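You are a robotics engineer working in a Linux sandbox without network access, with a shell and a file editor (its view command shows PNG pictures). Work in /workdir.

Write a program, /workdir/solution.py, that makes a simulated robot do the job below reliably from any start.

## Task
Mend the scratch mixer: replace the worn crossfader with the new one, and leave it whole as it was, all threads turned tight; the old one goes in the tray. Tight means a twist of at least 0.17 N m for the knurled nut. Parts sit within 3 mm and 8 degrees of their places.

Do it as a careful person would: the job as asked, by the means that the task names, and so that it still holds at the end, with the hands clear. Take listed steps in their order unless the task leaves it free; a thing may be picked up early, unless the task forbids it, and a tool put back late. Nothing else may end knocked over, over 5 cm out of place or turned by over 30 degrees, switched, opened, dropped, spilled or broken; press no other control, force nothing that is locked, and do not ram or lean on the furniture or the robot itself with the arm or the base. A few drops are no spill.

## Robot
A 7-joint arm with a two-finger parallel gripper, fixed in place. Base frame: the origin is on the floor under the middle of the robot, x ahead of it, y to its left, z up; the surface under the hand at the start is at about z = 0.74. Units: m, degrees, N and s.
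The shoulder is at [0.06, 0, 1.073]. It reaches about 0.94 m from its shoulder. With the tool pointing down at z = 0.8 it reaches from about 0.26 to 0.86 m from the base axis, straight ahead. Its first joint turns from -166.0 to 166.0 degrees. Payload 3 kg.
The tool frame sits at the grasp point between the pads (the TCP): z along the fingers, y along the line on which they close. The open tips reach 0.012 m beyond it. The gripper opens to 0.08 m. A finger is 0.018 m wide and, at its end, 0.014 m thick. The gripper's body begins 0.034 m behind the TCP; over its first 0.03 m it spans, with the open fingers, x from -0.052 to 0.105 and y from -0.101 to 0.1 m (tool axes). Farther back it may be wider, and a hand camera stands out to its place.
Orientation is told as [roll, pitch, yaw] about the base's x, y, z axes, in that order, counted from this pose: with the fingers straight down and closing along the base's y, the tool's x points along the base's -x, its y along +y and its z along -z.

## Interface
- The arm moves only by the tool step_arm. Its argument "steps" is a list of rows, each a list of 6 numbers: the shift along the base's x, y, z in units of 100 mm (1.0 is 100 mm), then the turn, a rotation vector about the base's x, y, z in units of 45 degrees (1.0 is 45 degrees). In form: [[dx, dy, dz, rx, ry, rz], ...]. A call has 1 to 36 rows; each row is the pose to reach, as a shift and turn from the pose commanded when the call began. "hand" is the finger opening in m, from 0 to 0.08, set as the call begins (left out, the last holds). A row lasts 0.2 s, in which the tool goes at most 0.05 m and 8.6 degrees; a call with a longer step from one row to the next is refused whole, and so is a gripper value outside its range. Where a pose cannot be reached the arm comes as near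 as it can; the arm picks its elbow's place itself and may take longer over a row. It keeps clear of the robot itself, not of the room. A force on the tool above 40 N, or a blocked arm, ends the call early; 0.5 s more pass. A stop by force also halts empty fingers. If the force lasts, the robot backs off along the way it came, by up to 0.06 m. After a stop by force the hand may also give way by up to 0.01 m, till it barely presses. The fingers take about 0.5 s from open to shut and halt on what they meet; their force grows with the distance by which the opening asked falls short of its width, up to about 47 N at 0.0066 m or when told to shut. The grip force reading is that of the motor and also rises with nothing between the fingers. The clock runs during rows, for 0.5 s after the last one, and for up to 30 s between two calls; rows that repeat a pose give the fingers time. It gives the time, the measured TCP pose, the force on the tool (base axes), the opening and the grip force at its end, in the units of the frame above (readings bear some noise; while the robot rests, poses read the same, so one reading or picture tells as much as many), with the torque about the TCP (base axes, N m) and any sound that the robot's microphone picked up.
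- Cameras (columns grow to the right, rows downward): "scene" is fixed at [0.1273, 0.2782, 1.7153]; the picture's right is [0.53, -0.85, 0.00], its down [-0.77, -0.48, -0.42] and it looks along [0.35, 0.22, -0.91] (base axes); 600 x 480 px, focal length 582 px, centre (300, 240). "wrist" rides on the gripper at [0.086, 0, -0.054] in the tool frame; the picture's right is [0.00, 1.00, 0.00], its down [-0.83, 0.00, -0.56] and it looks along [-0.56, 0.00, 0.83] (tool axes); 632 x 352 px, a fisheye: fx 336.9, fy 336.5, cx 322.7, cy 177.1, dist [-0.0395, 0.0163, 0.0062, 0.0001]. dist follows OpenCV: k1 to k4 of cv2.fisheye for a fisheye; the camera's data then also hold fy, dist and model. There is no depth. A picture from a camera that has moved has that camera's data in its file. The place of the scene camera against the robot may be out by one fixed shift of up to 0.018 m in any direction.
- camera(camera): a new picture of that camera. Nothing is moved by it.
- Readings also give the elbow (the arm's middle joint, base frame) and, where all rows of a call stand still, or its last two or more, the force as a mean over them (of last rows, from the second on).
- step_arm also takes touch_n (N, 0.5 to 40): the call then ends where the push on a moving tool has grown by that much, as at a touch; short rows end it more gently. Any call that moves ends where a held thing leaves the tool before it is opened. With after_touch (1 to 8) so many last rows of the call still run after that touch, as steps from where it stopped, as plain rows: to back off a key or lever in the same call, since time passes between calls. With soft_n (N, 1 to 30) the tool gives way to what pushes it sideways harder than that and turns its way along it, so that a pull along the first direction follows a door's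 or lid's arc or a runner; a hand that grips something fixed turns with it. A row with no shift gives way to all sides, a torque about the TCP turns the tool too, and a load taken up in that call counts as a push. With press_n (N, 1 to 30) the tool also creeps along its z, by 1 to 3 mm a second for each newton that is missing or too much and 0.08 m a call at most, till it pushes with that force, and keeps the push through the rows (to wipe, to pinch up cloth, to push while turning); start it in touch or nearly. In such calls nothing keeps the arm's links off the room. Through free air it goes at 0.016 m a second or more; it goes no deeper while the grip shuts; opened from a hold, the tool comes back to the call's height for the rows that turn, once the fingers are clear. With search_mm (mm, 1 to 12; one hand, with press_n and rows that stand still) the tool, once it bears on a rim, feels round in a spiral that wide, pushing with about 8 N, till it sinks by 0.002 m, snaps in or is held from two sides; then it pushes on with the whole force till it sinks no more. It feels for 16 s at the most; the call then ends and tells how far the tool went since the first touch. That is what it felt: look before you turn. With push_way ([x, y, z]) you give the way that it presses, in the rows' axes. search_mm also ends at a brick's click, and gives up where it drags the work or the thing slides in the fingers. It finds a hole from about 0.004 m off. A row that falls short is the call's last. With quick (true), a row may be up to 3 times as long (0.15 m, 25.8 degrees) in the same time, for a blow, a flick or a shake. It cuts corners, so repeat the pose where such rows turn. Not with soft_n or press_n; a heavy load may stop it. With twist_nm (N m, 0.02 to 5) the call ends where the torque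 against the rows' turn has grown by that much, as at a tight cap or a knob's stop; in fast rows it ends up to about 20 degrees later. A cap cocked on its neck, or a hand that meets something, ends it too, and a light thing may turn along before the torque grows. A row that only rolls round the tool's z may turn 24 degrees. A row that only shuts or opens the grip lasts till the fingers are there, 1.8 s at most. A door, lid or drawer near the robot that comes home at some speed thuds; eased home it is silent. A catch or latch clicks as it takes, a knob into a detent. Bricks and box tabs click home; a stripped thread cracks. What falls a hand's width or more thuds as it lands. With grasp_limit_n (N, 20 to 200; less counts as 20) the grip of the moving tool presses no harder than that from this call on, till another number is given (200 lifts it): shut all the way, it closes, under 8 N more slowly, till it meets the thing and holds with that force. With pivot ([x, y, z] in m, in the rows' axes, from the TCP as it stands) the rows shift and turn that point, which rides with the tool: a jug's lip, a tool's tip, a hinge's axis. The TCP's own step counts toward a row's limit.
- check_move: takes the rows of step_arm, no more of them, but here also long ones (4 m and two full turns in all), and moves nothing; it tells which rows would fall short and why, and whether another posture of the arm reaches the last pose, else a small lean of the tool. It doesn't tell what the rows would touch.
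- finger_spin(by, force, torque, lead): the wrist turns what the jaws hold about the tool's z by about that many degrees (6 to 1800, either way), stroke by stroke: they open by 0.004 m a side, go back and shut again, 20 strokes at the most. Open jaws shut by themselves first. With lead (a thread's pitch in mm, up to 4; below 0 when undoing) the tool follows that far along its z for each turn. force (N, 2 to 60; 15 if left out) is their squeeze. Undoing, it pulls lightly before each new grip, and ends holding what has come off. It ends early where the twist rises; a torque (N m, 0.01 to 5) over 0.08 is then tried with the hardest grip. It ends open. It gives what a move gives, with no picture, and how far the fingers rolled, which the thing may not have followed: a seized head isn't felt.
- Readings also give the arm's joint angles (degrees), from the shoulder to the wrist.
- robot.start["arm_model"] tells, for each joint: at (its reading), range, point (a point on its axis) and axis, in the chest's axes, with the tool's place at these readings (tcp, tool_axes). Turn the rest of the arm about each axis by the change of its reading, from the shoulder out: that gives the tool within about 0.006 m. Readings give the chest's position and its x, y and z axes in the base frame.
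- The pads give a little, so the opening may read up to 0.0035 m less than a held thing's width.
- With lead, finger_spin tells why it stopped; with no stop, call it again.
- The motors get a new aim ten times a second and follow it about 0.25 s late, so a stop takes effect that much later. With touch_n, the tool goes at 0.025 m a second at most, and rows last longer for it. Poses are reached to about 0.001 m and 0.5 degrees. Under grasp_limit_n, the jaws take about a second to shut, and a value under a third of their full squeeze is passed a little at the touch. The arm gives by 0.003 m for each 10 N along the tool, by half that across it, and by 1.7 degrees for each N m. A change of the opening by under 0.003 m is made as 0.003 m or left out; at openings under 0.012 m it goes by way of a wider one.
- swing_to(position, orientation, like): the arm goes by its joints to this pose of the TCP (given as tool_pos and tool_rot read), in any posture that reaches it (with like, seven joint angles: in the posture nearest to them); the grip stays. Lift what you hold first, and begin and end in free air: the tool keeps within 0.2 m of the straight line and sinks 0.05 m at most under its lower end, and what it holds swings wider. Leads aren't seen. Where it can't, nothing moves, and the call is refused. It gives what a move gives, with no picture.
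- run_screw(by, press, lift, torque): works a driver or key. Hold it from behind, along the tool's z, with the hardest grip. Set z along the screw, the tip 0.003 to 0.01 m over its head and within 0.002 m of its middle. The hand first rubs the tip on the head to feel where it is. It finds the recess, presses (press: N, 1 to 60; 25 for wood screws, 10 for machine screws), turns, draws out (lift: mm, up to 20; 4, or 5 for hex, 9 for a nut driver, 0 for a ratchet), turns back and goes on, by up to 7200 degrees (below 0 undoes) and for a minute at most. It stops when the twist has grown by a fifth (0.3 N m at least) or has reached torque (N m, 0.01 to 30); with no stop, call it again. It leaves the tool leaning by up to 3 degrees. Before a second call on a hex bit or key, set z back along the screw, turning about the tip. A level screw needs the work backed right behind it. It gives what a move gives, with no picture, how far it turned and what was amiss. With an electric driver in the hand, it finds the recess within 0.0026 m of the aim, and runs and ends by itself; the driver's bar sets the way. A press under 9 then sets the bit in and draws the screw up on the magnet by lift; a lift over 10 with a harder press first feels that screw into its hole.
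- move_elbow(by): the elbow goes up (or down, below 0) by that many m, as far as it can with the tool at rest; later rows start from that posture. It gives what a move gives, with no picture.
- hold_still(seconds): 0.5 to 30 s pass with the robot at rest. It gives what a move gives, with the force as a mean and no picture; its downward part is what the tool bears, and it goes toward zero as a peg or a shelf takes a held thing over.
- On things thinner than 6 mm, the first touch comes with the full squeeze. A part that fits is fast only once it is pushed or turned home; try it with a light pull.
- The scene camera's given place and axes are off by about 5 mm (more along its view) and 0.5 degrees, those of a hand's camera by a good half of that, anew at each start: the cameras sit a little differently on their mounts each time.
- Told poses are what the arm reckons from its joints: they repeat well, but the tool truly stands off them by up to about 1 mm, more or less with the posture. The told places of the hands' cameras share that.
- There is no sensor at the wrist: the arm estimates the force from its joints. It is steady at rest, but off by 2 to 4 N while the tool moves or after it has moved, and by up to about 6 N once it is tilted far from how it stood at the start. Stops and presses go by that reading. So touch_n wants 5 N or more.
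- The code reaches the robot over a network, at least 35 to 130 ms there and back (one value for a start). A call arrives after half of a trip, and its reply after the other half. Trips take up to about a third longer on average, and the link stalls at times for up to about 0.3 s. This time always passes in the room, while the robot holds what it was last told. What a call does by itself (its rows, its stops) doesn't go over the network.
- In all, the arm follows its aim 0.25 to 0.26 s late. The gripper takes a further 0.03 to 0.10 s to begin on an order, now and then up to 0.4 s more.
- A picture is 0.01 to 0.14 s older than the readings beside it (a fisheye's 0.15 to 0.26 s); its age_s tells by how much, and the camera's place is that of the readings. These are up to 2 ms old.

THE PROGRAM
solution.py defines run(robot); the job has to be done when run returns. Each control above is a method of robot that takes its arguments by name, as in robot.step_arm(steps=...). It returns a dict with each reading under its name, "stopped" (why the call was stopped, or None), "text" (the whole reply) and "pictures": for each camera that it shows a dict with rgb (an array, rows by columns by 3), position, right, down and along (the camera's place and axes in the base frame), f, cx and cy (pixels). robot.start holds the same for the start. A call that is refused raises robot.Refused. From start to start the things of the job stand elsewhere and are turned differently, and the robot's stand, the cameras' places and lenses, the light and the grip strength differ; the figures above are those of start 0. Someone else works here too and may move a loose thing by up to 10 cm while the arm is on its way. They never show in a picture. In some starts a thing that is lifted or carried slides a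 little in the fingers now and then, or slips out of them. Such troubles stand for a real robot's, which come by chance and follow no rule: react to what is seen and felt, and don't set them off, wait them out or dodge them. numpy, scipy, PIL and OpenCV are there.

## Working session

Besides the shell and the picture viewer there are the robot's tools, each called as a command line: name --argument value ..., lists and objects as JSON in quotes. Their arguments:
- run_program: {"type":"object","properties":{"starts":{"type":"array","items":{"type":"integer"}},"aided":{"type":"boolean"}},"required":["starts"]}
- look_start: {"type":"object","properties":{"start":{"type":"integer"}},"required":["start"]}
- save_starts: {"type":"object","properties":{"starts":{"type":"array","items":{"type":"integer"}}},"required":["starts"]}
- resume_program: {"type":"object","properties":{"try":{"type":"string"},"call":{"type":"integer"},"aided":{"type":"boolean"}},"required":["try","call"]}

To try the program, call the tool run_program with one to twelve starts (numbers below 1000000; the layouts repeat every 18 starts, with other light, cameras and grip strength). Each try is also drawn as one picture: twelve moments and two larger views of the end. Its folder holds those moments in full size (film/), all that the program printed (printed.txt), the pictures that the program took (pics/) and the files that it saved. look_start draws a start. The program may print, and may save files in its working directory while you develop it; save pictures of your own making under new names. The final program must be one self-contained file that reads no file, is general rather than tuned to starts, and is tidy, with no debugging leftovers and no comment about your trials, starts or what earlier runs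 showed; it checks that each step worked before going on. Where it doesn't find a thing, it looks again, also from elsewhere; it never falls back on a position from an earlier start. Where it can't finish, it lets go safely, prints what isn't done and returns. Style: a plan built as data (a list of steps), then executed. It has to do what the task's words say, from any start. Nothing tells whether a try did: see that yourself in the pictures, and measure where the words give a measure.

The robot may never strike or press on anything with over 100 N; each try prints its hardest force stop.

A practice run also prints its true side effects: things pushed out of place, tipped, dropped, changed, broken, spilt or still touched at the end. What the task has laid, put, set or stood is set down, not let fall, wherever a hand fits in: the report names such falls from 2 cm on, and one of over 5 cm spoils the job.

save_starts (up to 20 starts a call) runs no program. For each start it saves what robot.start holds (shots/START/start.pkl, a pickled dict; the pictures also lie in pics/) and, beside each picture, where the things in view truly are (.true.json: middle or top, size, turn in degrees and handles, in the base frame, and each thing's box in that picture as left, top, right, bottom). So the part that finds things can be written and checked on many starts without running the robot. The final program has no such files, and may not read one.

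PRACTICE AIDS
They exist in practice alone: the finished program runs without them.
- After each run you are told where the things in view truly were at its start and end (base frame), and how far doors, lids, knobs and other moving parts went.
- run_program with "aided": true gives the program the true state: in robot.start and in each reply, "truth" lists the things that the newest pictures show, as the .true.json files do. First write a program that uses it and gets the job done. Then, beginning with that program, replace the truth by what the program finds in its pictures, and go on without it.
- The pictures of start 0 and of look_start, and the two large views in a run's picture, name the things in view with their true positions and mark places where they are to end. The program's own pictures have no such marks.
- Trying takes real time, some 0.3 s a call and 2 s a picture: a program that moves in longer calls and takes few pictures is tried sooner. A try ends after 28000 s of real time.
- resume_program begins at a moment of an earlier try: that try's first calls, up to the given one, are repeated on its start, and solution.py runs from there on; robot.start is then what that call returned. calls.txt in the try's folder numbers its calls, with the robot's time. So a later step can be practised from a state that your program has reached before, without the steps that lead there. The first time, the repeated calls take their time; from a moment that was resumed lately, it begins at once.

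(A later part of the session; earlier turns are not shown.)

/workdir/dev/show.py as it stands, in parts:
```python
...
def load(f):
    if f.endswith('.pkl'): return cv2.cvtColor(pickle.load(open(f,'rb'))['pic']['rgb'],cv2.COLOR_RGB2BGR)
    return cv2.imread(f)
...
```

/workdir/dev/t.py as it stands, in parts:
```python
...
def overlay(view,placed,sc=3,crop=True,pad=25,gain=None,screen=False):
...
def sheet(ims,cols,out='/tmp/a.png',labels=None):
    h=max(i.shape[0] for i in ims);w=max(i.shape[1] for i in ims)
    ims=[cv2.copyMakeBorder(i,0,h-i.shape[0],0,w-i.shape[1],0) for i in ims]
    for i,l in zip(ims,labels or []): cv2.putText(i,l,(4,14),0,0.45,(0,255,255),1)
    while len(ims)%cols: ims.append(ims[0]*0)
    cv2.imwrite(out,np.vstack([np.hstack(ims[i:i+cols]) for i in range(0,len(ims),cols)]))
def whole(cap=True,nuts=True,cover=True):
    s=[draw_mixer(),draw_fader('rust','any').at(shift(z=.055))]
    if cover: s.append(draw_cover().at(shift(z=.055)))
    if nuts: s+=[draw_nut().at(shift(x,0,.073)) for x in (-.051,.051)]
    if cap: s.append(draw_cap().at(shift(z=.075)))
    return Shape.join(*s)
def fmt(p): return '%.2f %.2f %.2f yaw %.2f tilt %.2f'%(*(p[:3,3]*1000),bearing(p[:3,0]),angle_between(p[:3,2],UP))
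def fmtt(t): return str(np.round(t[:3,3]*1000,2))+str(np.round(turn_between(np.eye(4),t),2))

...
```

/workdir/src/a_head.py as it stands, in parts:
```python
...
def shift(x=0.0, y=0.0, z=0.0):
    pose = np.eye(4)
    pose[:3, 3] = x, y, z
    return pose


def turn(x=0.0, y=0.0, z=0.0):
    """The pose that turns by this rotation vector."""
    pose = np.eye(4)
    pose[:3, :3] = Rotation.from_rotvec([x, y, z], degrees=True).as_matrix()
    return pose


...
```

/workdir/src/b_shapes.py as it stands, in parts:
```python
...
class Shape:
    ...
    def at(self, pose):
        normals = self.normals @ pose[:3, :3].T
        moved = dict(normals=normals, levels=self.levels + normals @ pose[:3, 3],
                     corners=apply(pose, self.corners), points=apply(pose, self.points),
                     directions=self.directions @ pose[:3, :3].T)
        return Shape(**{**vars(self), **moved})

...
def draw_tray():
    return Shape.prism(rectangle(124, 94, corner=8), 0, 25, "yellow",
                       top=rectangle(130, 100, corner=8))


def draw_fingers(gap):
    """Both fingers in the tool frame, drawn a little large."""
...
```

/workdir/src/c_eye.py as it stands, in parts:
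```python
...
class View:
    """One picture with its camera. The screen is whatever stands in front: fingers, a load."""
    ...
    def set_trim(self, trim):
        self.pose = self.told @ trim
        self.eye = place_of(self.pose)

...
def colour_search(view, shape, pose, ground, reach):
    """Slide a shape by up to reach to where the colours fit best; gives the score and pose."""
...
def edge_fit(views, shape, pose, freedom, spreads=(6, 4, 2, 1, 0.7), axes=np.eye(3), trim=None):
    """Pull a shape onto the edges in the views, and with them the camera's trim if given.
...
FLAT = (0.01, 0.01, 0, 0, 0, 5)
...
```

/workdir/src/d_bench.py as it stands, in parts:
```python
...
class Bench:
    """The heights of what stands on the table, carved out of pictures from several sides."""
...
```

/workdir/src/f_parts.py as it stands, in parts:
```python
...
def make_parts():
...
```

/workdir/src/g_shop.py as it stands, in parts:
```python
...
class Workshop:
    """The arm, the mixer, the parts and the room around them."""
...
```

run_program --starts '[0,1,2,4]' --aided true

```text
start 0: the program ran to its end; ended at 40 s after 28 calls; force stops 0; side effects: fader cap is still touched; picture: runs/015_start0/film.png
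truly, at the start (base frame, m): scratch mixer middle [0.443, 0.406, 0.781], turned -101.0 degrees; fader cover middle [0.369, 0.42, 0.804], turned -101.0 degrees; fader cap middle [0.369, 0.42, 0.824], turned -101.0 degrees; new crossfader middle [0.658, 0.228, 0.751], turned 13.0 degrees; knurled nut middle [0.378, 0.47, 0.82], turned -101.0 degrees; knurled nut middle [0.359, 0.37, 0.82], turned -101.0 degrees; worn crossfader middle [0.369, 0.42, 0.805], turned -101.0 degrees; scrap tray top [0.471, 0.618, 0.744], turned -100.0 degrees; speaker driver middle [0.435, -0.01, 0.748], turned -90.0 degrees; grille cap middle [0.53, -0.01, 0.75], turned -90.0 degrees; spare part holder middle [0.485, 0.21, 0.747], turned -90.0 degrees; felt ring middle [0.435, -0.09, 0.749], turned -90.0 degrees; scratch mixer channel two gain knob middle [0.512, 0.328, 0.803], turned to 0.0 degrees (shut -140.0, open 140.0); scratch mixer channel two fader middle [0.465, 0.361, 0.801], slid to 0.036 (shut 0.0, open 0.045); ear pad middle [0.625, -0.015, 0.749], turned -90.0 degrees; ear cup middle [0.555, -0.141, 0.753], turned -90.0 degrees
truly, at the end (base frame, m): scratch mixer middle [0.443, 0.406, 0.781], turned -101.0 degrees; fader cover middle [0.369, 0.42, 0.804], turned -101.0 degrees; fader cap middle [0.368, 0.42, 0.861], turned -101.0 degrees; new crossfader middle [0.658, 0.228, 0.751], turned 13.0 degrees; knurled nut middle [0.378, 0.47, 0.82], turned -101.0 degrees; knurled nut middle [0.359, 0.37, 0.82], turned -101.0 degrees; worn crossfader middle [0.369, 0.42, 0.805], turned -101.0 degrees; scrap tray top [0.471, 0.618, 0.744], turned -100.0 degrees; scratch mixer channel two gain knob middle [0.512, 0.328, 0.803], turned to 0.0 degrees (shut -140.0, open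 140.0); tray middle [0.471, 0.618, 0.752], turned -100.0 degrees; spare part holder middle [0.485, 0.21, 0.747], turned -90.0 degrees; speaker driver middle [0.435, -0.01, 0.748], turned -90.0 degrees
truly, parts that move: scratch mixer channel two gain knob turns from -140 (shut) to 140 (open) degrees: 0 at the start, 0 to 0 on the way, 0 at the end; scratch mixer channel two fader slides from 0 (shut) to 45 (open) mm: 36 at the start, 36 to 36 on the way, 36 at the end; scratch mixer channel one fader slides from 0 (shut) to 45 (open) mm: 36 at the start, 36 to 36 on the way, 36 at the end; scratch mixer channel one gain knob turns from -140 (shut) to 140 (open) degrees: 0 at the start, 0 to 0 on the way, 0 at the end
^^^^^^^^^^^^^^^^^^^^^^^^^^^^^^^^^
  File "solution.py", line 1118, in free_spot
    around = apply(part.hold @ inverse(rests[0]), apron(part, rests[0]))
                                                  ~~~~~^^^^^^^^^^^^^^^^
  File "solution.py", line 1107, in apron
    hull = cv2.convexHull(np.float32(corners + 0.015 * outward)[:, :2])[:, 0]
           ~~~~~~~~~~~~~~^^^^^^^^^^^^^^^^^^^^^^^^^^^^^^^^^^^^^^^^^^^^^^
cv2.error: OpenCV(4.12.0) /io/opencv/modules/imgproc/src/convhull.cpp:143: error: (-215:Assertion failed) total >= 0 && (depth == CV_32F || depth == CV_32S) in function 'convexHull'


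t=40 calls=28 cpu=8

start 1: the program ran to its end; ended at 73 s after 57 calls; force stops 0; side effects: none; picture: runs/015_start1/film.png
truly, at the start (base frame, m): scratch mixer middle [0.652, 0.472, 0.781], turned -85.0 degrees; fader cover middle [0.576, 0.466, 0.804], turned -85.0 degrees; fader cap middle [0.576, 0.466, 0.824], turned -85.0 degrees; new crossfader middle [0.725, 0.285, 0.751], turned -24.0 degrees; knurled nut middle [0.572, 0.517, 0.82], turned -85.0 degrees; knurled nut middle [0.581, 0.415, 0.82], turned -85.0 degrees; worn crossfader middle [0.576, 0.466, 0.805], turned -85.0 degrees; scrap tray top [0.52, 0.67, 0.744], turned -83.0 degrees; scratch mixer channel two fader middle [0.685, 0.435, 0.801], slid to 0.036 (shut 0.0, open 0.045); scratch mixer channel one fader middle [0.678, 0.515, 0.801], slid to 0.036 (shut 0.0, open 0.045); spare part holder middle [0.585, 0.26, 0.747], turned -90.0 degrees; tray middle [0.52, 0.67, 0.752], turned -83.0 degrees
truly, at the end (base frame, m): scratch mixer middle [0.652, 0.472, 0.781], turned -85.0 degrees; fader cover middle [0.576, 0.466, 0.804], turned -85.0 degrees; fader cap middle [0.576, 0.466, 0.824], turned -85.0 degrees; new crossfader middle [0.725, 0.285, 0.751], turned -24.0 degrees; knurled nut middle [0.572, 0.517, 0.82], turned -85.0 degrees; knurled nut middle [0.581, 0.415, 0.82], turned -85.0 degrees; worn crossfader middle [0.576, 0.466, 0.805], turned -85.0 degrees; scrap tray top [0.52, 0.67, 0.744], turned -83.0 degrees; tray middle [0.52, 0.67, 0.752], turned -83.0 degrees; scratch mixer channel one fader middle [0.678, 0.515, 0.801], slid to 0.036 (shut 0.0, open 0.045); scratch mixer channel one gain knob middle [0.728, 0.543, 0.803], turned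 to 0.0 degrees (shut -140.0, open 140.0); scratch mixer channel two fader middle [0.685, 0.435, 0.801], slid to 0.036 (shut 0.0, open 0.045); scratch mixer channel two gain knob middle [0.739, 0.415, 0.803], turned to 0.0 degrees (shut -140.0, open 140.0); spare part holder middle [0.585, 0.26, 0.747], turned -90.0 degrees; leaflet middle [0.905, 0.506, 0.873], turned -93.0 degrees
truly, parts that move: scratch mixer channel two fader slides from 0 (shut) to 45 (open) mm: 36 at the start, 36 to 36 on the way, 36 at the end; scratch mixer channel one fader slides from 0 (shut) to 45 (open) mm: 36 at the start, 36 to 36 on the way, 36 at the end; scratch mixer channel one gain knob turns from -140 (shut) to 140 (open) degrees: 0 at the start, 0 to 0 on the way, 0 at the end; scratch mixer channel two gain knob turns from -140 (shut) to 140 (open) degrees: 0 at the start, 0 to 0 on the way, 0 at the end
find the mixer, the tray and the new fader: the tray is not to be found
^^^^^^^^^^^^^^^^^^^^^^^^^^^^^^^^^^^^^^^^^^^^^^^^^^^^^^^^
                            near, reach)
                            ^^^^^^^^^^^^
  File "solution.py", line 545, in hunt
    found = [recognise(view, shape, resting_poses(shape, rests, place, level), ground, size / 2)
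             ~~~~~~~~~^^^^^^^^^^^^^^^^^^^^^^^^^^^^^^^^^^^^^^^^^^^^^^^^^^^^^^^^^^^^^^^^^^^^^^^^^^
  File "solution.py", line 1443, in w
    r = orig(*a, **k)
  File "solution.py", line 525, in recognise
    best = max(best, (score, pose), key=score_of)
TypeError: '>' not supported between instances of 'complex' and 'float'

t=72 calls=57 cpu=11

start 2: the program ran to its end; ended at 39 s after 28 calls; force stops 0; side effects: fader cap is still touched; picture: runs/015_start2/film.png
truly, at the start (base frame, m): scratch mixer middle [0.687, 0.442, 0.781], turned -96.0 degrees; fader cover middle [0.612, 0.451, 0.804], turned -96.0 degrees; fader cap middle [0.612, 0.451, 0.824], turned -96.0 degrees; new crossfader middle [0.465, 0.373, 0.751], turned 172.0 degrees; knurled nut middle [0.617, 0.501, 0.82], turned -96.0 degrees; knurled nut middle [0.606, 0.4, 0.82], turned -96.0 degrees; worn crossfader middle [0.612, 0.451, 0.805], turned -96.0 degrees; scrap tray top [0.578, 0.636, 0.744], turned -96.0 degrees
truly, at the end (base frame, m): scratch mixer middle [0.687, 0.442, 0.781], turned -96.0 degrees; fader cover middle [0.612, 0.45, 0.804], turned -96.0 degrees; fader cap middle [0.611, 0.449, 0.862], turned -96.0 degrees; new crossfader middle [0.465, 0.373, 0.751], turned 172.0 degrees; knurled nut middle [0.617, 0.501, 0.82], turned -96.0 degrees; knurled nut middle [0.606, 0.4, 0.82], turned -96.0 degrees; worn crossfader middle [0.612, 0.45, 0.805], turned -96.0 degrees; scrap tray top [0.578, 0.636, 0.744], turned -96.0 degrees; scratch mixer channel one fader middle [0.721, 0.479, 0.801], slid to 0.036 (shut 0.0, open 0.045); scratch mixer channel one gain knob middle [0.776, 0.497, 0.803], turned to 0.0 degrees (shut -140.0, open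 140.0); tray middle [0.578, 0.636, 0.752], turned -96.0 degrees; spare part holder middle [0.585, 0.26, 0.747], turned -90.0 degrees; leaflet middle [0.949, 0.444, 0.873], turned -89.0 degrees; grille cap middle [0.63, 0.04, 0.75], turned -90.0 degrees; speaker driver middle [0.535, 0.04, 0.748], turned -90.0 degrees; ear pad middle [0.725, 0.035, 0.749], turned -90.0 degrees
truly, parts that move: scratch mixer channel two fader slides from 0 (shut) to 45 (open) mm: 36 at the start, 36 to 36 on the way, 36 at the end; scratch mixer channel one fader slides from 0 (shut) to 45 (open) mm: 36 at the start, 36 to 36 on the way, 36 at the end; scratch mixer channel two gain knob turns from -140 (shut) to 140 (open) degrees: 0 at the start, 0 to 0 on the way, 0 at the end; scratch mixer channel one gain knob turns from -140 (shut) to 140 (open) degrees: 0 at the start, 0 to 0 on the way, 0 at the end
^^^^^^^^^^^^^^^^^^^^^^^^^^^^^^^^^
  File "solution.py", line 1118, in free_spot
    around = apply(part.hold @ inverse(rests[0]), apron(part, rests[0]))
                                                  ~~~~~^^^^^^^^^^^^^^^^
  File "solution.py", line 1107, in apron
    hull = cv2.convexHull(np.float32(corners + 0.015 * outward)[:, :2])[:, 0]
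           ~~~~~~~~~~~~~~^^^^^^^^^^^^^^^^^^^^^^^^^^^^^^^^^^^^^^^^^^^^^^
cv2.error: OpenCV(4.12.0) /io/opencv/modules/imgproc/src/convhull.cpp:143: error: (-215:Assertion failed) total >= 0 && (depth == CV_32F || depth == CV_32S) in function 'convexHull'


t=39 calls=28 cpu=8

start 4: the program ran to its end; ended at 37 s after 28 calls; force stops 0; side effects: fader cap is still touched; picture: runs/015_start4/film.png
truly, at the start (base frame, m): scratch mixer middle [0.534, 0.285, 0.781], turned -87.0 degrees; fader cover middle [0.458, 0.281, 0.804], turned -87.0 degrees; fader cap middle [0.458, 0.281, 0.824], turned -87.0 degrees; new crossfader middle [0.489, 0.091, 0.751], turned 64.0 degrees; knurled nut middle [0.455, 0.332, 0.82], turned -87.0 degrees; knurled nut middle [0.461, 0.23, 0.82], turned -87.0 degrees; worn crossfader middle [0.458, 0.281, 0.805], turned -87.0 degrees; scrap tray top [0.641, 0.503, 0.744], turned -62.0 degrees; scratch mixer channel two fader middle [0.565, 0.247, 0.801], slid to 0.036 (shut 0.0, open 0.045); scratch mixer channel two gain knob middle [0.619, 0.226, 0.803], turned to 0.0 degrees (shut -140.0, open 140.0); spare part holder middle [0.585, 0.11, 0.747], turned -90.0 degrees; scratch mixer channel one fader middle [0.561, 0.327, 0.801], slid to 0.036 (shut 0.0, open 0.045); scratch mixer channel one gain knob middle [0.612, 0.354, 0.803], turned to 0.0 degrees (shut -140.0, open 140.0); speaker driver middle [0.535, -0.11, 0.748], turned -90.0 degrees; grille cap middle [0.63, -0.11, 0.75], turned -90.0 degrees; felt ring middle [0.535, -0.19, 0.749], turned -90.0 degrees
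truly, at the end (base frame, m): scratch mixer middle [0.534, 0.285, 0.781], turned -87.0 degrees; fader cover middle [0.458, 0.281, 0.804], turned -87.0 degrees; fader cap middle [0.457, 0.281, 0.862], turned -87.0 degrees; new crossfader middle [0.489, 0.091, 0.751], turned 64.0 degrees; knurled nut middle [0.455, 0.332, 0.82], turned -87.0 degrees; knurled nut middle [0.461, 0.23, 0.82], turned -87.0 degrees; worn crossfader middle [0.458, 0.281, 0.805], turned -87.0 degrees; scrap tray top [0.641, 0.503, 0.744], turned -62.0 degrees; scratch mixer channel two fader middle [0.565, 0.247, 0.801], slid to 0.036 (shut 0.0, open 0.045); scratch mixer channel one fader middle [0.561, 0.327, 0.801], slid to 0.036 (shut 0.0, open 0.045); scratch mixer channel two gain knob middle [0.619, 0.226, 0.803], turned to -0.0 degrees (shut -140.0, open 140.0); scratch mixer channel one gain knob middle [0.612, 0.354, 0.803], turned to -0.0 degrees (shut -140.0, open 140.0); spare part holder middle [0.585, 0.11, 0.747], turned -90.0 degrees; tray middle [0.641, 0.503, 0.752], turned -62.0 degrees; speaker driver middle [0.535, -0.11, 0.748], turned -90.0 degrees; leaflet middle [0.89, 0.348, 0.873], turned -98.0 degrees
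truly, parts that move: scratch mixer channel two fader slides from 0 (shut) to 45 (open) mm: 36 at the start, 36 to 36 on the way, 36 at the end; scratch mixer channel two gain knob turns from -140 (shut) to 140 (open) degrees: 0 at the start, 0 to 0 on the way, -0 at the end; scratch mixer channel one fader slides from 0 (shut) to 45 (open) mm: 36 at the start, 36 to 36 on the way, 36 at the end; scratch mixer channel one gain knob turns from -140 (shut) to 140 (open) degrees: 0 at the start, 0 to 0 on the way, -0 at the end
^^^^^^^^^^^^^^^^^^^^^^^^^^^^^^^^^
  File "solution.py", line 1118, in free_spot
    around = apply(part.hold @ inverse(rests[0]), apron(part, rests[0]))
                                                  ~~~~~^^^^^^^^^^^^^^^^
  File "solution.py", line 1107, in apron
    hull = cv2.convexHull(np.float32(corners + 0.015 * outward)[:, :2])[:, 0]
           ~~~~~~~~~~~~~~^^^^^^^^^^^^^^^^^^^^^^^^^^^^^^^^^^^^^^^^^^^^^^
cv2.error: OpenCV(4.12.0) /io/opencv/modules/imgproc/src/convhull.cpp:143: error: (-215:Assertion failed) total >= 0 && (depth == CV_32F || depth == CV_32S) in function 'convexHull'


t=37 calls=28 cpu=8
```

```bash
cd /workdir && cut -c1-220 runs/015_start0/log.txt | head -60; grep -v '^\[.*\]    ' runs/015_start1/log.txt | cut -c1-250 | head -40
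```

```text
[  0    0.0] ===== find the mixer, the tray and the new fader
[  1    0.0]    view 1 scene
[  2    4.1]    x8  [338.4, 416.8, 990.5] [0.1, 0.0, -10.6] F [0.6, 0.3, 0.9] gap 80.1 
[  3    4.1]    view 2 wrist
[  3    4.1] found mixer 0.82 (367.2 422.6 740.0 yaw -100.8 tilt 0.0) TRUE d=[-1.1, 2.3, 0.5] yaw -101.0 tilt 0
[  4    5.6]    x4  [334.7, 357.1, 890.0] [0.0, 0.1, -56.0] F [1.4, 1.2, 0.9] gap 80.1 
[  5    5.6]    view 3 wrist
[  6    7.0]    x4  [367.4, 422.6, 864.5] [-0.2, -0.3, -10.8] F [1.1, 0.4, -0.5] gap 80.1 
[  7    7.0]    view 4 wrist
[  8    8.8]    x6  [360.4, 495.2, 890.1] [-0.1, 0.3, 34.1] F [0.9, 1.8, -1.3] gap 80.1 
[  9    8.8]    view 5 wrist
[ 10   10.2]    x4  [367.6, 422.6, 870.0] [0.1, -0.1, 79.1] F [0.3, 1.4, -0.2] gap 80.1 
[ 11   10.2]    view 6 wrist
[ 11   10.2] calibrated 0.83 (368.9 420.5 740.0 yaw -100.9 tilt 0.0) TRUE d=[0.5, 0.0, 0.5] yaw -101.0 tilt 0 [-0.   2.2  0.9] [ 0.08 -0.33 -0.34]
[ 12   13.0]    x8  [108.9, 374.4, 1089.6] [0.0, 0.1, 73.5] F [0.4, -0.8, 0.0] gap 80.1 
[ 13   13.0]    view 7 wrist
[ 14   14.8]    x6  [304.1, 243.8, 1090.3] [-0.1, 0.1, 38.8] F [-0.8, 1.6, 0.7] gap 80.1 
[ 15   14.8]    view 8 wrist
[ 16   16.6]    x6  [388.5, 25.7, 1089.6] [0.3, 0.0, 3.8] F [1.3, 2.6, -0.4] gap 80.1 
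[ 17   16.6]    view 9 wrist
[ 17   16.6] sightings tray [('0.54', '(471.3 616.7 740.0 yaw 80.3 tilt 0.0)'), ('0.53', '(471.3 616.7 740.0 yaw 79.7 tilt 0.0)')]
[ 17   16.6] sightings tray [('0.47', '(471.4 616.0 740.0 yaw 80.6 tilt 0.0)')]
[ 18   20.8]    x12  [434.9, 569.0, 864.9] [-0.2, 0.1, 52.4] F [-0.3, 0.5, -1.2] gap 80.1 
[ 19   20.8]    view 10 wrist
[ 19   20.8] shows tray True 0.47 (470.5 617.9 740.0 yaw 79.7 tilt 0.0) TRUE d=[-0.5, -0.1, 8.5] yaw -100.0 tilt None
[ 19   20.8] sightings new fader [('0.33', '(583.6 328.2 751.0 yaw -99.9 tilt 90.0)'), ('0.31', '(606.3 447.2 751.0 yaw -102.2 tilt 90.0)')]
[ 19   20.8] sightings new fader [('0.64', '(658.0 236.8 751.0 yaw 13.3 tilt 90.0)'), ('0.30', '(429.2 372.3 804.8 yaw -7.1 tilt 0.0)')]
[ 20   28.6]    x11  [602.0, 217.4, 865.1] [-0.1, -0.2, 64.8] F [0.3, 1.5, -1.2] gap 80.1 
[ 21   28.6]    view 11 wrist
[ 21   28.6] shows new fader True 0.75 (655.5 238.4 751.0 yaw 13.5 tilt 90.0) TRUE d=[-0.1, 0.6, -0.0] yaw 13.0 tilt 90
[ 21   28.6] ===== pull off the cap
[ 22   31.4]    x7 {'hand': 0.07} [369.1, 420.1, 869.6] [0.2, -0.2, -10.7] F [1.1, 1.8, 0.2] gap 70.0 
[ 23   31.4]    view 12 wrist
[ 23   31.4] mixer 0.84 (369.5 420.4 740.0 yaw -100.7 tilt 0.0) TRUE d=[1.2, 0.3, 0.5] yaw -101.0 tilt 0
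[ 23   31.4] standoff cap 0.7 [0.83, 0.83, 0.84] TRUE d=[0.5, 0.4, -0.5] yaw -101.0 tilt 0
[ 24   32.5]    x2 {'hand': 0.036} [369.6, 420.0, 864.0] [-0.2, 0.2, -10.7] F [0.1, 0.0, 0.0] gap 36.0 
[ 25   34.8]    x8 {'touch_n': 7} [369.1, 420.5, 828.3] [0.1, -0.1, -10.7] F [-0.8, 0.0, 0.8] gap 36.0 
[ 26   37.2]    x1 {'hand': 0} [369.3, 420.5, 828.7] [0.2, -0.1, -10.7] F [-0.8, 0.6, 1.0] gap 14.7 
[ 27   38.5]    x4 {'touch_n': 20} [369.1, 420.1, 846.8] [0.2, -0.1, -10.7] F [0.4, 1.4, -1.4] gap 14.7 
[ 28   39.7]    x3  [369.4, 420.1, 866.0] [0.2, -0.1, -10.7] F [0.4, 1.1, -0.2] gap 14.7 
[ 28   39.7] Traceback (most recent call last):
  File "solution.py", line 1474, in run
    try: _run(Spy(robot))
         ~~~~^^^^^^^^^^^^
  File "solution.py", line 1404, in run
    if not attempt(shop, *step):
           ~~~~~~~^^^^^^^^^^^^^
  File "solution.py", line 1443, in w
    r = orig(*a, **k)
  File "solution.py", line 1388, in attempt
    action(shop, *[shop.parts[name] for name in names])
    ~~~~~~^^^^^^^^^^^^^^^^^^^^^^^^^^^^^^^^^^^^^^^^^^^^^
  File "solution.py", line 1315, in take_off
    park(shop)
    ~~~~^^^^^^
  File "solution.py", line 1156, in park
    set_down(shop, free_spot(shop, ON_NUT @ TILTING_GRIP.frame if as_stand else None))
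                   ~~~~~~~~~^^^^^^^^^^^^^^^^^^^^^^^^^^^^^^^^^^^^^^^^^^^^^^^^^^^^^^^^^
  File "solution.py", line 1118, in free_spot
    around = apply(part.hold @ inverse(rests[0]), apron(part, rests[0]))
[  0    0.0] ===== find the mixer, the tray and the new fader
[  3    3.6] found mixer 0.50 (575.7 463.4 740.0 yaw -85.5 tilt 0.0) TRUE d=[-0.6, -2.7, 0.5] yaw -85.0 tilt 0
[ 11    9.9] calibrated 0.76 (576.0 466.9 740.0 yaw -85.0 tilt 0.0) TRUE d=[-0.3, 1.5, 0.5] yaw -85.0 tilt 0 [-1.   1.5 -4.3] [ 0.08  1.04 -0.49]
[ 17   16.7] sightings tray [('0.45', '(510.2 666.3 740.0 yaw 96.6 tilt 0.0)')]
[ 17   16.7] sightings tray [('0.44', '(514.4 672.3 740.0 yaw 98.3 tilt 0.0)')]
[ 19   21.4] shows tray False 0.43 (518.8 669.5 740.0 yaw 97.7 tilt 0.0) TRUE d=[-1.2, -0.5, 8.5] yaw -83.0 tilt None
[ 21   23.1] sightings tray [('0.48', '(517.5 670.3 740.0 yaw 97.6 tilt 0.0)')]
[ 23   24.9] shows tray False 0.40 (517.8 668.5 740.0 yaw 97.6 tilt 0.0) TRUE d=[-2.2, -1.5, 8.5] yaw -83.0 tilt None
[ 25   27.0] sightings tray [('0.46', '(520.2 668.2 740.0 yaw 97.0 tilt 0.0)')]
[ 27   30.0] sightings tray [('0.44', '(512.4 664.7 740.0 yaw 96.6 tilt 0.0)'), ('0.34', '(858.7 150.3 740.0 yaw 9.5 tilt 0.0)'), ('0.31', '(854.2 144.8 740.0 yaw 118.1 tilt 0.0)')]
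[ 29   33.5] shows tray False 0.00 None False
[ 31   37.4] sightings tray [('0.48', '(510.0 667.6 740.0 yaw 97.7 tilt 0.0)')]
[ 33   40.4] sightings tray []
[ 35   42.4] sightings tray []
[ 37   47.2] sightings tray []
[ 37   47.2] !!!!! SETBACK the tray is not to be found
[ 41   54.1] found mixer 0.69 (575.0 467.8 740.0 yaw -84.7 tilt 0.0) TRUE d=[-1.3, 2.8, 0.5] yaw -85.0 tilt 0
[ 49   61.2] calibrated 0.81 (576.8 465.8 740.0 yaw -85.7 tilt 0.0) TRUE d=[0.6, -0.5, 0.5] yaw -85.0 tilt 0 [ 0.3  0.8 -4.3] [-0.33  0.32  0.01]
[ 55   68.0] sightings tray [('0.52', '(519.9 665.9 740.0 yaw 98.0 tilt 0.0)')]
[ 55   68.0] sightings tray [('0.44', '(524.9 667.6 740.0 yaw 97.0 tilt 0.0)')]
[ 57   72.5] shows tray True 0.48 (518.5 670.2 740.0 yaw 96.6 tilt 0.0) TRUE d=[-1.5, 0.2, 8.5] yaw -83.0 tilt None
[ 57   72.5] Traceback (most recent call last):
  File "solution.py", line 1474, in run
    try: _run(Spy(robot))
         ~~~~^^^^^^^^^^^^
  File "solution.py", line 1404, in run
    if not attempt(shop, *step):
           ~~~~~~~^^^^^^^^^^^^^
  File "solution.py", line 1443, in w
    r = orig(*a, **k)
  File "solution.py", line 1388, in attempt
    action(shop, *[shop.parts[name] for name in names])
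    ~~~~~~^^^^^^^^^^^^^^^^^^^^^^^^^^^^^^^^^^^^^^^^^^^^^
  File "solution.py", line 1305, in survey
    for sighting in shop.sightings(part, view, place_of(shop.mixer), 0.45)]
                    ~~~~~~~~~~~~~~^^^^^^^^^^^^^^^^^^^^^^^^^^^^^^^^^^^^^^^^
  File "solution.py", line 1443, in w
    r = orig(*a, **k)
  File "solution.py", line 975, in sightings
    for score, pose in hunt(view, part.shape, part.rests, part.colour, ground, level,
```

```bash
cd /workdir && cat >> dev/t.py <<'EOF'

def V(run,n):
    d=pickle.load(open(glob.glob(f'/workdir/runs/{run}*/v{n:03d}.pkl')[0],'rb')); s=d['state']
    v=View(d['pic'],s['trim'],draw_fingers(s['gap']).at(s['tool'])) if 'dist' in d['pic'] and d['pic'].get('model')=='fisheye' else View(d['pic'])
    v.d=d; v.s=s; return v
def shop_of(run,n):
    v=V(run,n); s=v.s; shop=Workshop.__new__(Workshop); shop.parts=make_parts(); shop.trim=s['trim']; shop.mixer=s['mixer']
    for k,p in s['parts'].items(): vars(shop.parts[k]).update(p)
    for p in shop.parts.values(): p.grip=p.top_grip
    class A: pass
    a=shop.arm=A(); a.load=s['load'] and shop.parts[s['load']]; a.pose=a.aim=s['tool']; a.gap=s['gap']; a.shoulder=np.array([.06,0,1.073]); a.can_reach=lambda t:True
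    b=glob.glob(f'/workdir/runs/{run}*/bench.pkl')
    if b: shop.bench=Bench.__new__(Bench); vars(shop.bench).update(pickle.load(open(b[0],'rb')))
    return shop,v
EOF
cat > /tmp/t2.py <<'EOF'
exec(open('/workdir/dev/t.py').read())
ims=[];lab=[]
for run,n,c,yaw in (('015_start0',10,(.471,.618),-100),('015_start1',10,(.52,.67),-83),('015_start2',10,(.578,.636),-96),('015_start4',10,(.641,.503),-62),('015_start0',7,(.471,.618),-100),('015_start1',7,(.52,.67),-83)):
    v=V(run,n); p=shift(*c,.74)@turn(z=yaw); sh=draw_tray()
    q,sup,_=edge_fit([v],sh,p,FLAT); lab.append('%.2f %.2f'%(sup,colour_search(v,sh,q,'table',0)[0])); ims.append(overlay(v,sh.at(q),450))
sheet(ims,3,labels=lab)
sh=whole()
for run in ('015_start0','015_start1','015_start2','015_start4'):
    vs=[V(run,n) for n in range(2,7)]; m=vs[-1].s['mixer']
    for sp in ((8,6,4,3,2,1,.7,.7),(8,8,6,6,4,4,3,3,2,2,1,1,.7,.7),(12,12,8,8,6,6,4,4,3,3,2,2,1,1,.7,.7)):
        q,sup,t=edge_fit(vs,sh,m,FLAT,sp,trim=np.eye(4)); print(run,fmt(q),round(sup,3),fmtt(t))
vs=[V('015_start1',n) for n in range(20,25)]
T=pickle.load(open('dev/trims.pkl','rb')); print({k:fmtt(T[k]) if isinstance(T[k],np.ndarray) else T[k] for k in (0,1,2,4)})
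EOF
python3 /tmp/t2.py
```

```text
015_start0 368.89 420.45 740.00 yaw -100.94 tilt 0.00 0.831 [-0.01  2.16  0.87][ 0.08 -0.33 -0.34]
015_start0 368.89 420.45 740.00 yaw -100.93 tilt 0.00 0.831 [-0.01  2.16  0.87][ 0.08 -0.33 -0.34]
015_start0 368.89 420.45 740.00 yaw -100.94 tilt 0.00 0.831 [-0.01  2.16  0.87][ 0.08 -0.33 -0.34]
015_start1 575.95 466.87 740.00 yaw -85.02 tilt 0.00 0.755 [-0.96  1.55 -4.27][ 0.08  1.04 -0.49]
015_start1 575.95 466.87 740.00 yaw -85.02 tilt 0.00 0.755 [-0.96  1.55 -4.27][ 0.08  1.04 -0.49]
015_start1 575.95 466.87 740.00 yaw -85.02 tilt 0.00 0.755 [-0.96  1.55 -4.27][ 0.08  1.04 -0.49]
015_start2 612.41 449.35 740.00 yaw -96.63 tilt 0.00 0.847 [-0.67  1.33  2.5 ][-0.12  0.08  0.22]
015_start2 612.40 449.35 740.00 yaw -96.63 tilt 0.00 0.847 [-0.67  1.33  2.5 ][-0.12  0.08  0.22]
015_start2 612.40 449.35 740.00 yaw -96.63 tilt 0.00 0.847 [-0.67  1.33  2.5 ][-0.12  0.08  0.22]
015_start4 458.10 280.19 740.00 yaw -86.90 tilt 0.00 0.797 [-1.12  0.07 -3.17][-0.03 -0.08  0.16]
015_start4 458.10 280.19 740.00 yaw -86.90 tilt 0.00 0.797 [-1.12  0.07 -3.17][-0.03 -0.08  0.16]
015_start4 458.10 280.19 740.00 yaw -86.90 tilt 0.00 0.797 [-1.12  0.07 -3.17][-0.03 -0.08  0.16]
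{0: '[-0.11  2.72  1.18][ 0.44 -0.46 -0.33]', 1: '[ 0.02  0.15 -4.43][-0.29  0.61 -0.27]', 2: '[-0.98  0.74  2.86][-0.2   0.36 -0.17]', 4: '[-1.55  0.61 -3.23][0.04 0.12 0.03]'}
```

View /tmp/a.png

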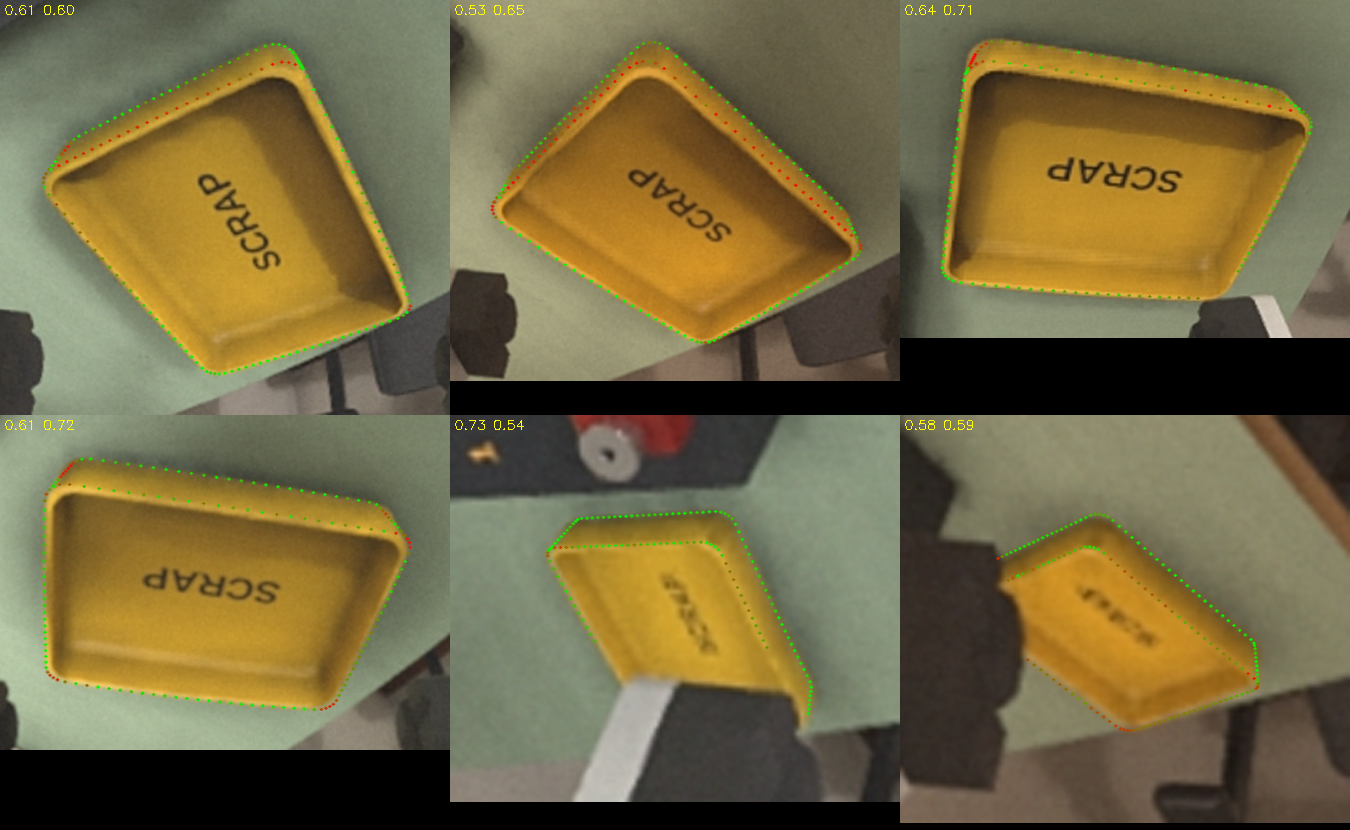

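```bash
cd /workdir && cat > /tmp/t2.py <<'EOF'
exec(open('/workdir/dev/t.py').read())
sh=whole(); ims=[];lab=[]
for ns in (range(2,7),range(21,26)):
    vs=[V('015_start1',n) for n in ns]; m=vs[-1].s['mixer']
    q,sup,t=edge_fit(vs,sh,m,FLAT,(8,6,4,3,2,1,.7,.7),trim=np.eye(4)); print(fmt(q),round(sup,3),fmtt(t))
    for v in vs:
        v.set_trim(t); p,s,_=edge_fit([v],sh,q,FLAT); print('   ',fmt(p),round(s,2),v.d['pic']['age_s'])
    for k in range(5):
        q2,sup,t2=edge_fit(vs[:k]+vs[k+1:],sh,m,FLAT,(8,6,4,3,2,1,.7,.7),trim=np.eye(4)); print('  w/o',k,fmt(q2),round(sup,3),fmtt(t2))
    for v in vs[:2]:
        v.set_trim(t); ims.append(overlay(v,sh.at(q),640))
sheet(ims,2)
EOF
python3 /tmp/t2.py; sed -n 1,14p runs/015_start1/log.txt | cut -c1-200; grep -n "view 2[0-5]" -B1 runs/015_start1/log.txt | grep x[0-9] | cut -c1-150
```

```text
575.95 466.87 740.00 yaw -85.02 tilt 0.00 0.755 [-0.96  1.55 -4.27][ 0.08  1.04 -0.49]
    576.22 466.75 740.00 yaw -84.97 tilt 0.00 0.77 0.259
    575.69 466.73 740.00 yaw -84.77 tilt 0.00 0.83 0.243
    576.25 467.49 740.00 yaw -85.28 tilt 0.00 0.77 0.24
    575.86 466.67 740.00 yaw -85.01 tilt 0.00 0.87 0.248
    576.03 466.89 740.00 yaw -85.24 tilt 0.00 0.81 0.232
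  w/o 0 575.92 466.82 740.00 yaw -85.10 tilt 0.00 0.76 [-0.53  0.95 -4.28][-0.15  0.88 -0.48]
  w/o 1 576.44 466.93 740.00 yaw -84.88 tilt 0.00 0.789 [-1.76  1.3  -3.91][-0.04  1.18 -0.75]
  w/o 2 575.75 466.79 740.00 yaw -85.04 tilt 0.00 0.807 [-0.36  1.55 -4.16][ 0.11  0.89 -0.55]
  w/o 3 576.16 466.84 740.00 yaw -85.44 tilt 0.00 0.748 [-0.88  1.33 -4.48][ 0.03  0.95 -0.16]
  w/o 4 575.96 466.22 740.00 yaw -85.30 tilt 0.00 0.749 [-1.44  1.66 -4.23][ 0.13  0.95 -0.13]
576.83 465.81 740.00 yaw -85.74 tilt 0.00 0.809 [ 0.33  0.79 -4.28][-0.33  0.32  0.01]
    576.60 465.92 740.00 yaw -85.53 tilt 0.00 0.81 0.24
    576.91 465.43 740.00 yaw -85.48 tilt 0.00 0.81 0.248
    576.72 465.95 740.00 yaw -85.78 tilt 0.00 0.85 0.229
    576.83 465.86 740.00 yaw -85.69 tilt 0.00 0.88 0.244
    577.06 465.73 740.00 yaw -86.12 tilt 0.00 0.85 0.251
  w/o 0 576.85 465.84 740.00 yaw -85.69 tilt 0.00 0.817 [ 0.09  1.01 -4.31][-0.25  0.43 -0.02]
  w/o 1 576.93 466.01 740.00 yaw -85.87 tilt 0.00 0.836 [ 0.36  1.03 -4.06][-0.32  0.31  0.07]
  w/o 2 576.77 465.66 740.00 yaw -85.73 tilt 0.00 0.808 [ 0.62  0.57 -4.29][-0.37  0.23 -0.  ]
  w/o 3 576.82 465.81 740.00 yaw -85.72 tilt 0.00 0.793 [ 0.35  0.81 -4.23][-0.33  0.32 -0.03]
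  w/o 4 576.50 465.05 740.00 yaw -86.02 tilt 0.00 0.83 [ 0.02  0.4  -4.22][-0.35  0.17  0.34]
[  0    0.0] ===== find the mixer, the tray and the new fader
[  1    0.0]    view 1 scene
[  2    3.6]    x5  [527.8, 464.6, 989.6] [0.0, 0.0, 4.5] F [1.0, -0.3, 1.4] gap 79.9 
[  3    3.6]    view 2 wrist
[  3    3.6] found mixer 0.50 (575.7 463.4 740.0 yaw -85.5 tilt 0.0) TRUE d=[-0.6, -2.7, 0.5] yaw -85.0 tilt 0
[  4    5.2]    x4  [561.0, 392.0, 890.1] [0.0, 0.1, -40.4] F [0.7, -0.2, 1.0] gap 79.9 
[  5    5.2]    view 3 wrist
[  6    6.6]    x4  [575.9, 464.1, 864.9] [0.0, 0.0, 4.6] F [-0.3, -0.6, 2.2] gap 79.9 
[  7    6.6]    view 4 wrist
[  8    8.4]    x6  [550.7, 531.6, 890.3] [-0.1, 0.1, 49.6] F [1.0, -0.7, 1.6] gap 79.9 
[  9    8.4]    view 5 wrist
[ 10    9.9]    x4  [575.8, 462.8, 870.0] [-0.2, -0.2, 94.7] F [-0.1, 1.1, 0.8] gap 79.9 
[ 11    9.9]    view 6 wrist
[ 11    9.9] calibrated 0.76 (576.0 466.9 740.0 yaw -85.0 tilt 0.0) TRUE d=[-0.3, 1.5, 0.5] yaw -85.0 tilt 0 [-1.   1.5 -4.3] [ 0.08  1.04 -0.49]
54-[ 38   48.6]    x2  [-26.7, 389.5, 1095.0] [0.0, -0.1, 94.2] F [0.2, 0.6, 0.0] gap 79.9 
56-[ 40   54.1]    x12  [526.9, 465.5, 991.1] [0.0, 0.2, 4.7] F [0.0, 0.7, 0.9] gap 79.9 
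59-[ 42   55.6]    x4  [561.2, 395.9, 890.4] [0.2, 0.0, -40.0] F [-0.3, 0.3, 1.0] gap 79.9 
61-[ 44   57.2]    x4  [574.9, 468.0, 864.4] [0.1, 0.0, 5.4] F [-0.8, -1.8, 2.2] gap 79.9 
63-[ 46   59.8]    x6  [549.6, 535.4, 889.6] [-0.3, -0.1, 50.3] F [-0.3, 0.4, 0.7] gap 79.9 
65-[ 48   61.2]    x4  [575.3, 468.2, 869.6] [-0.1, 0.1, 95.5] F [1.0, -0.9, 1.2] gap 79.9 
```

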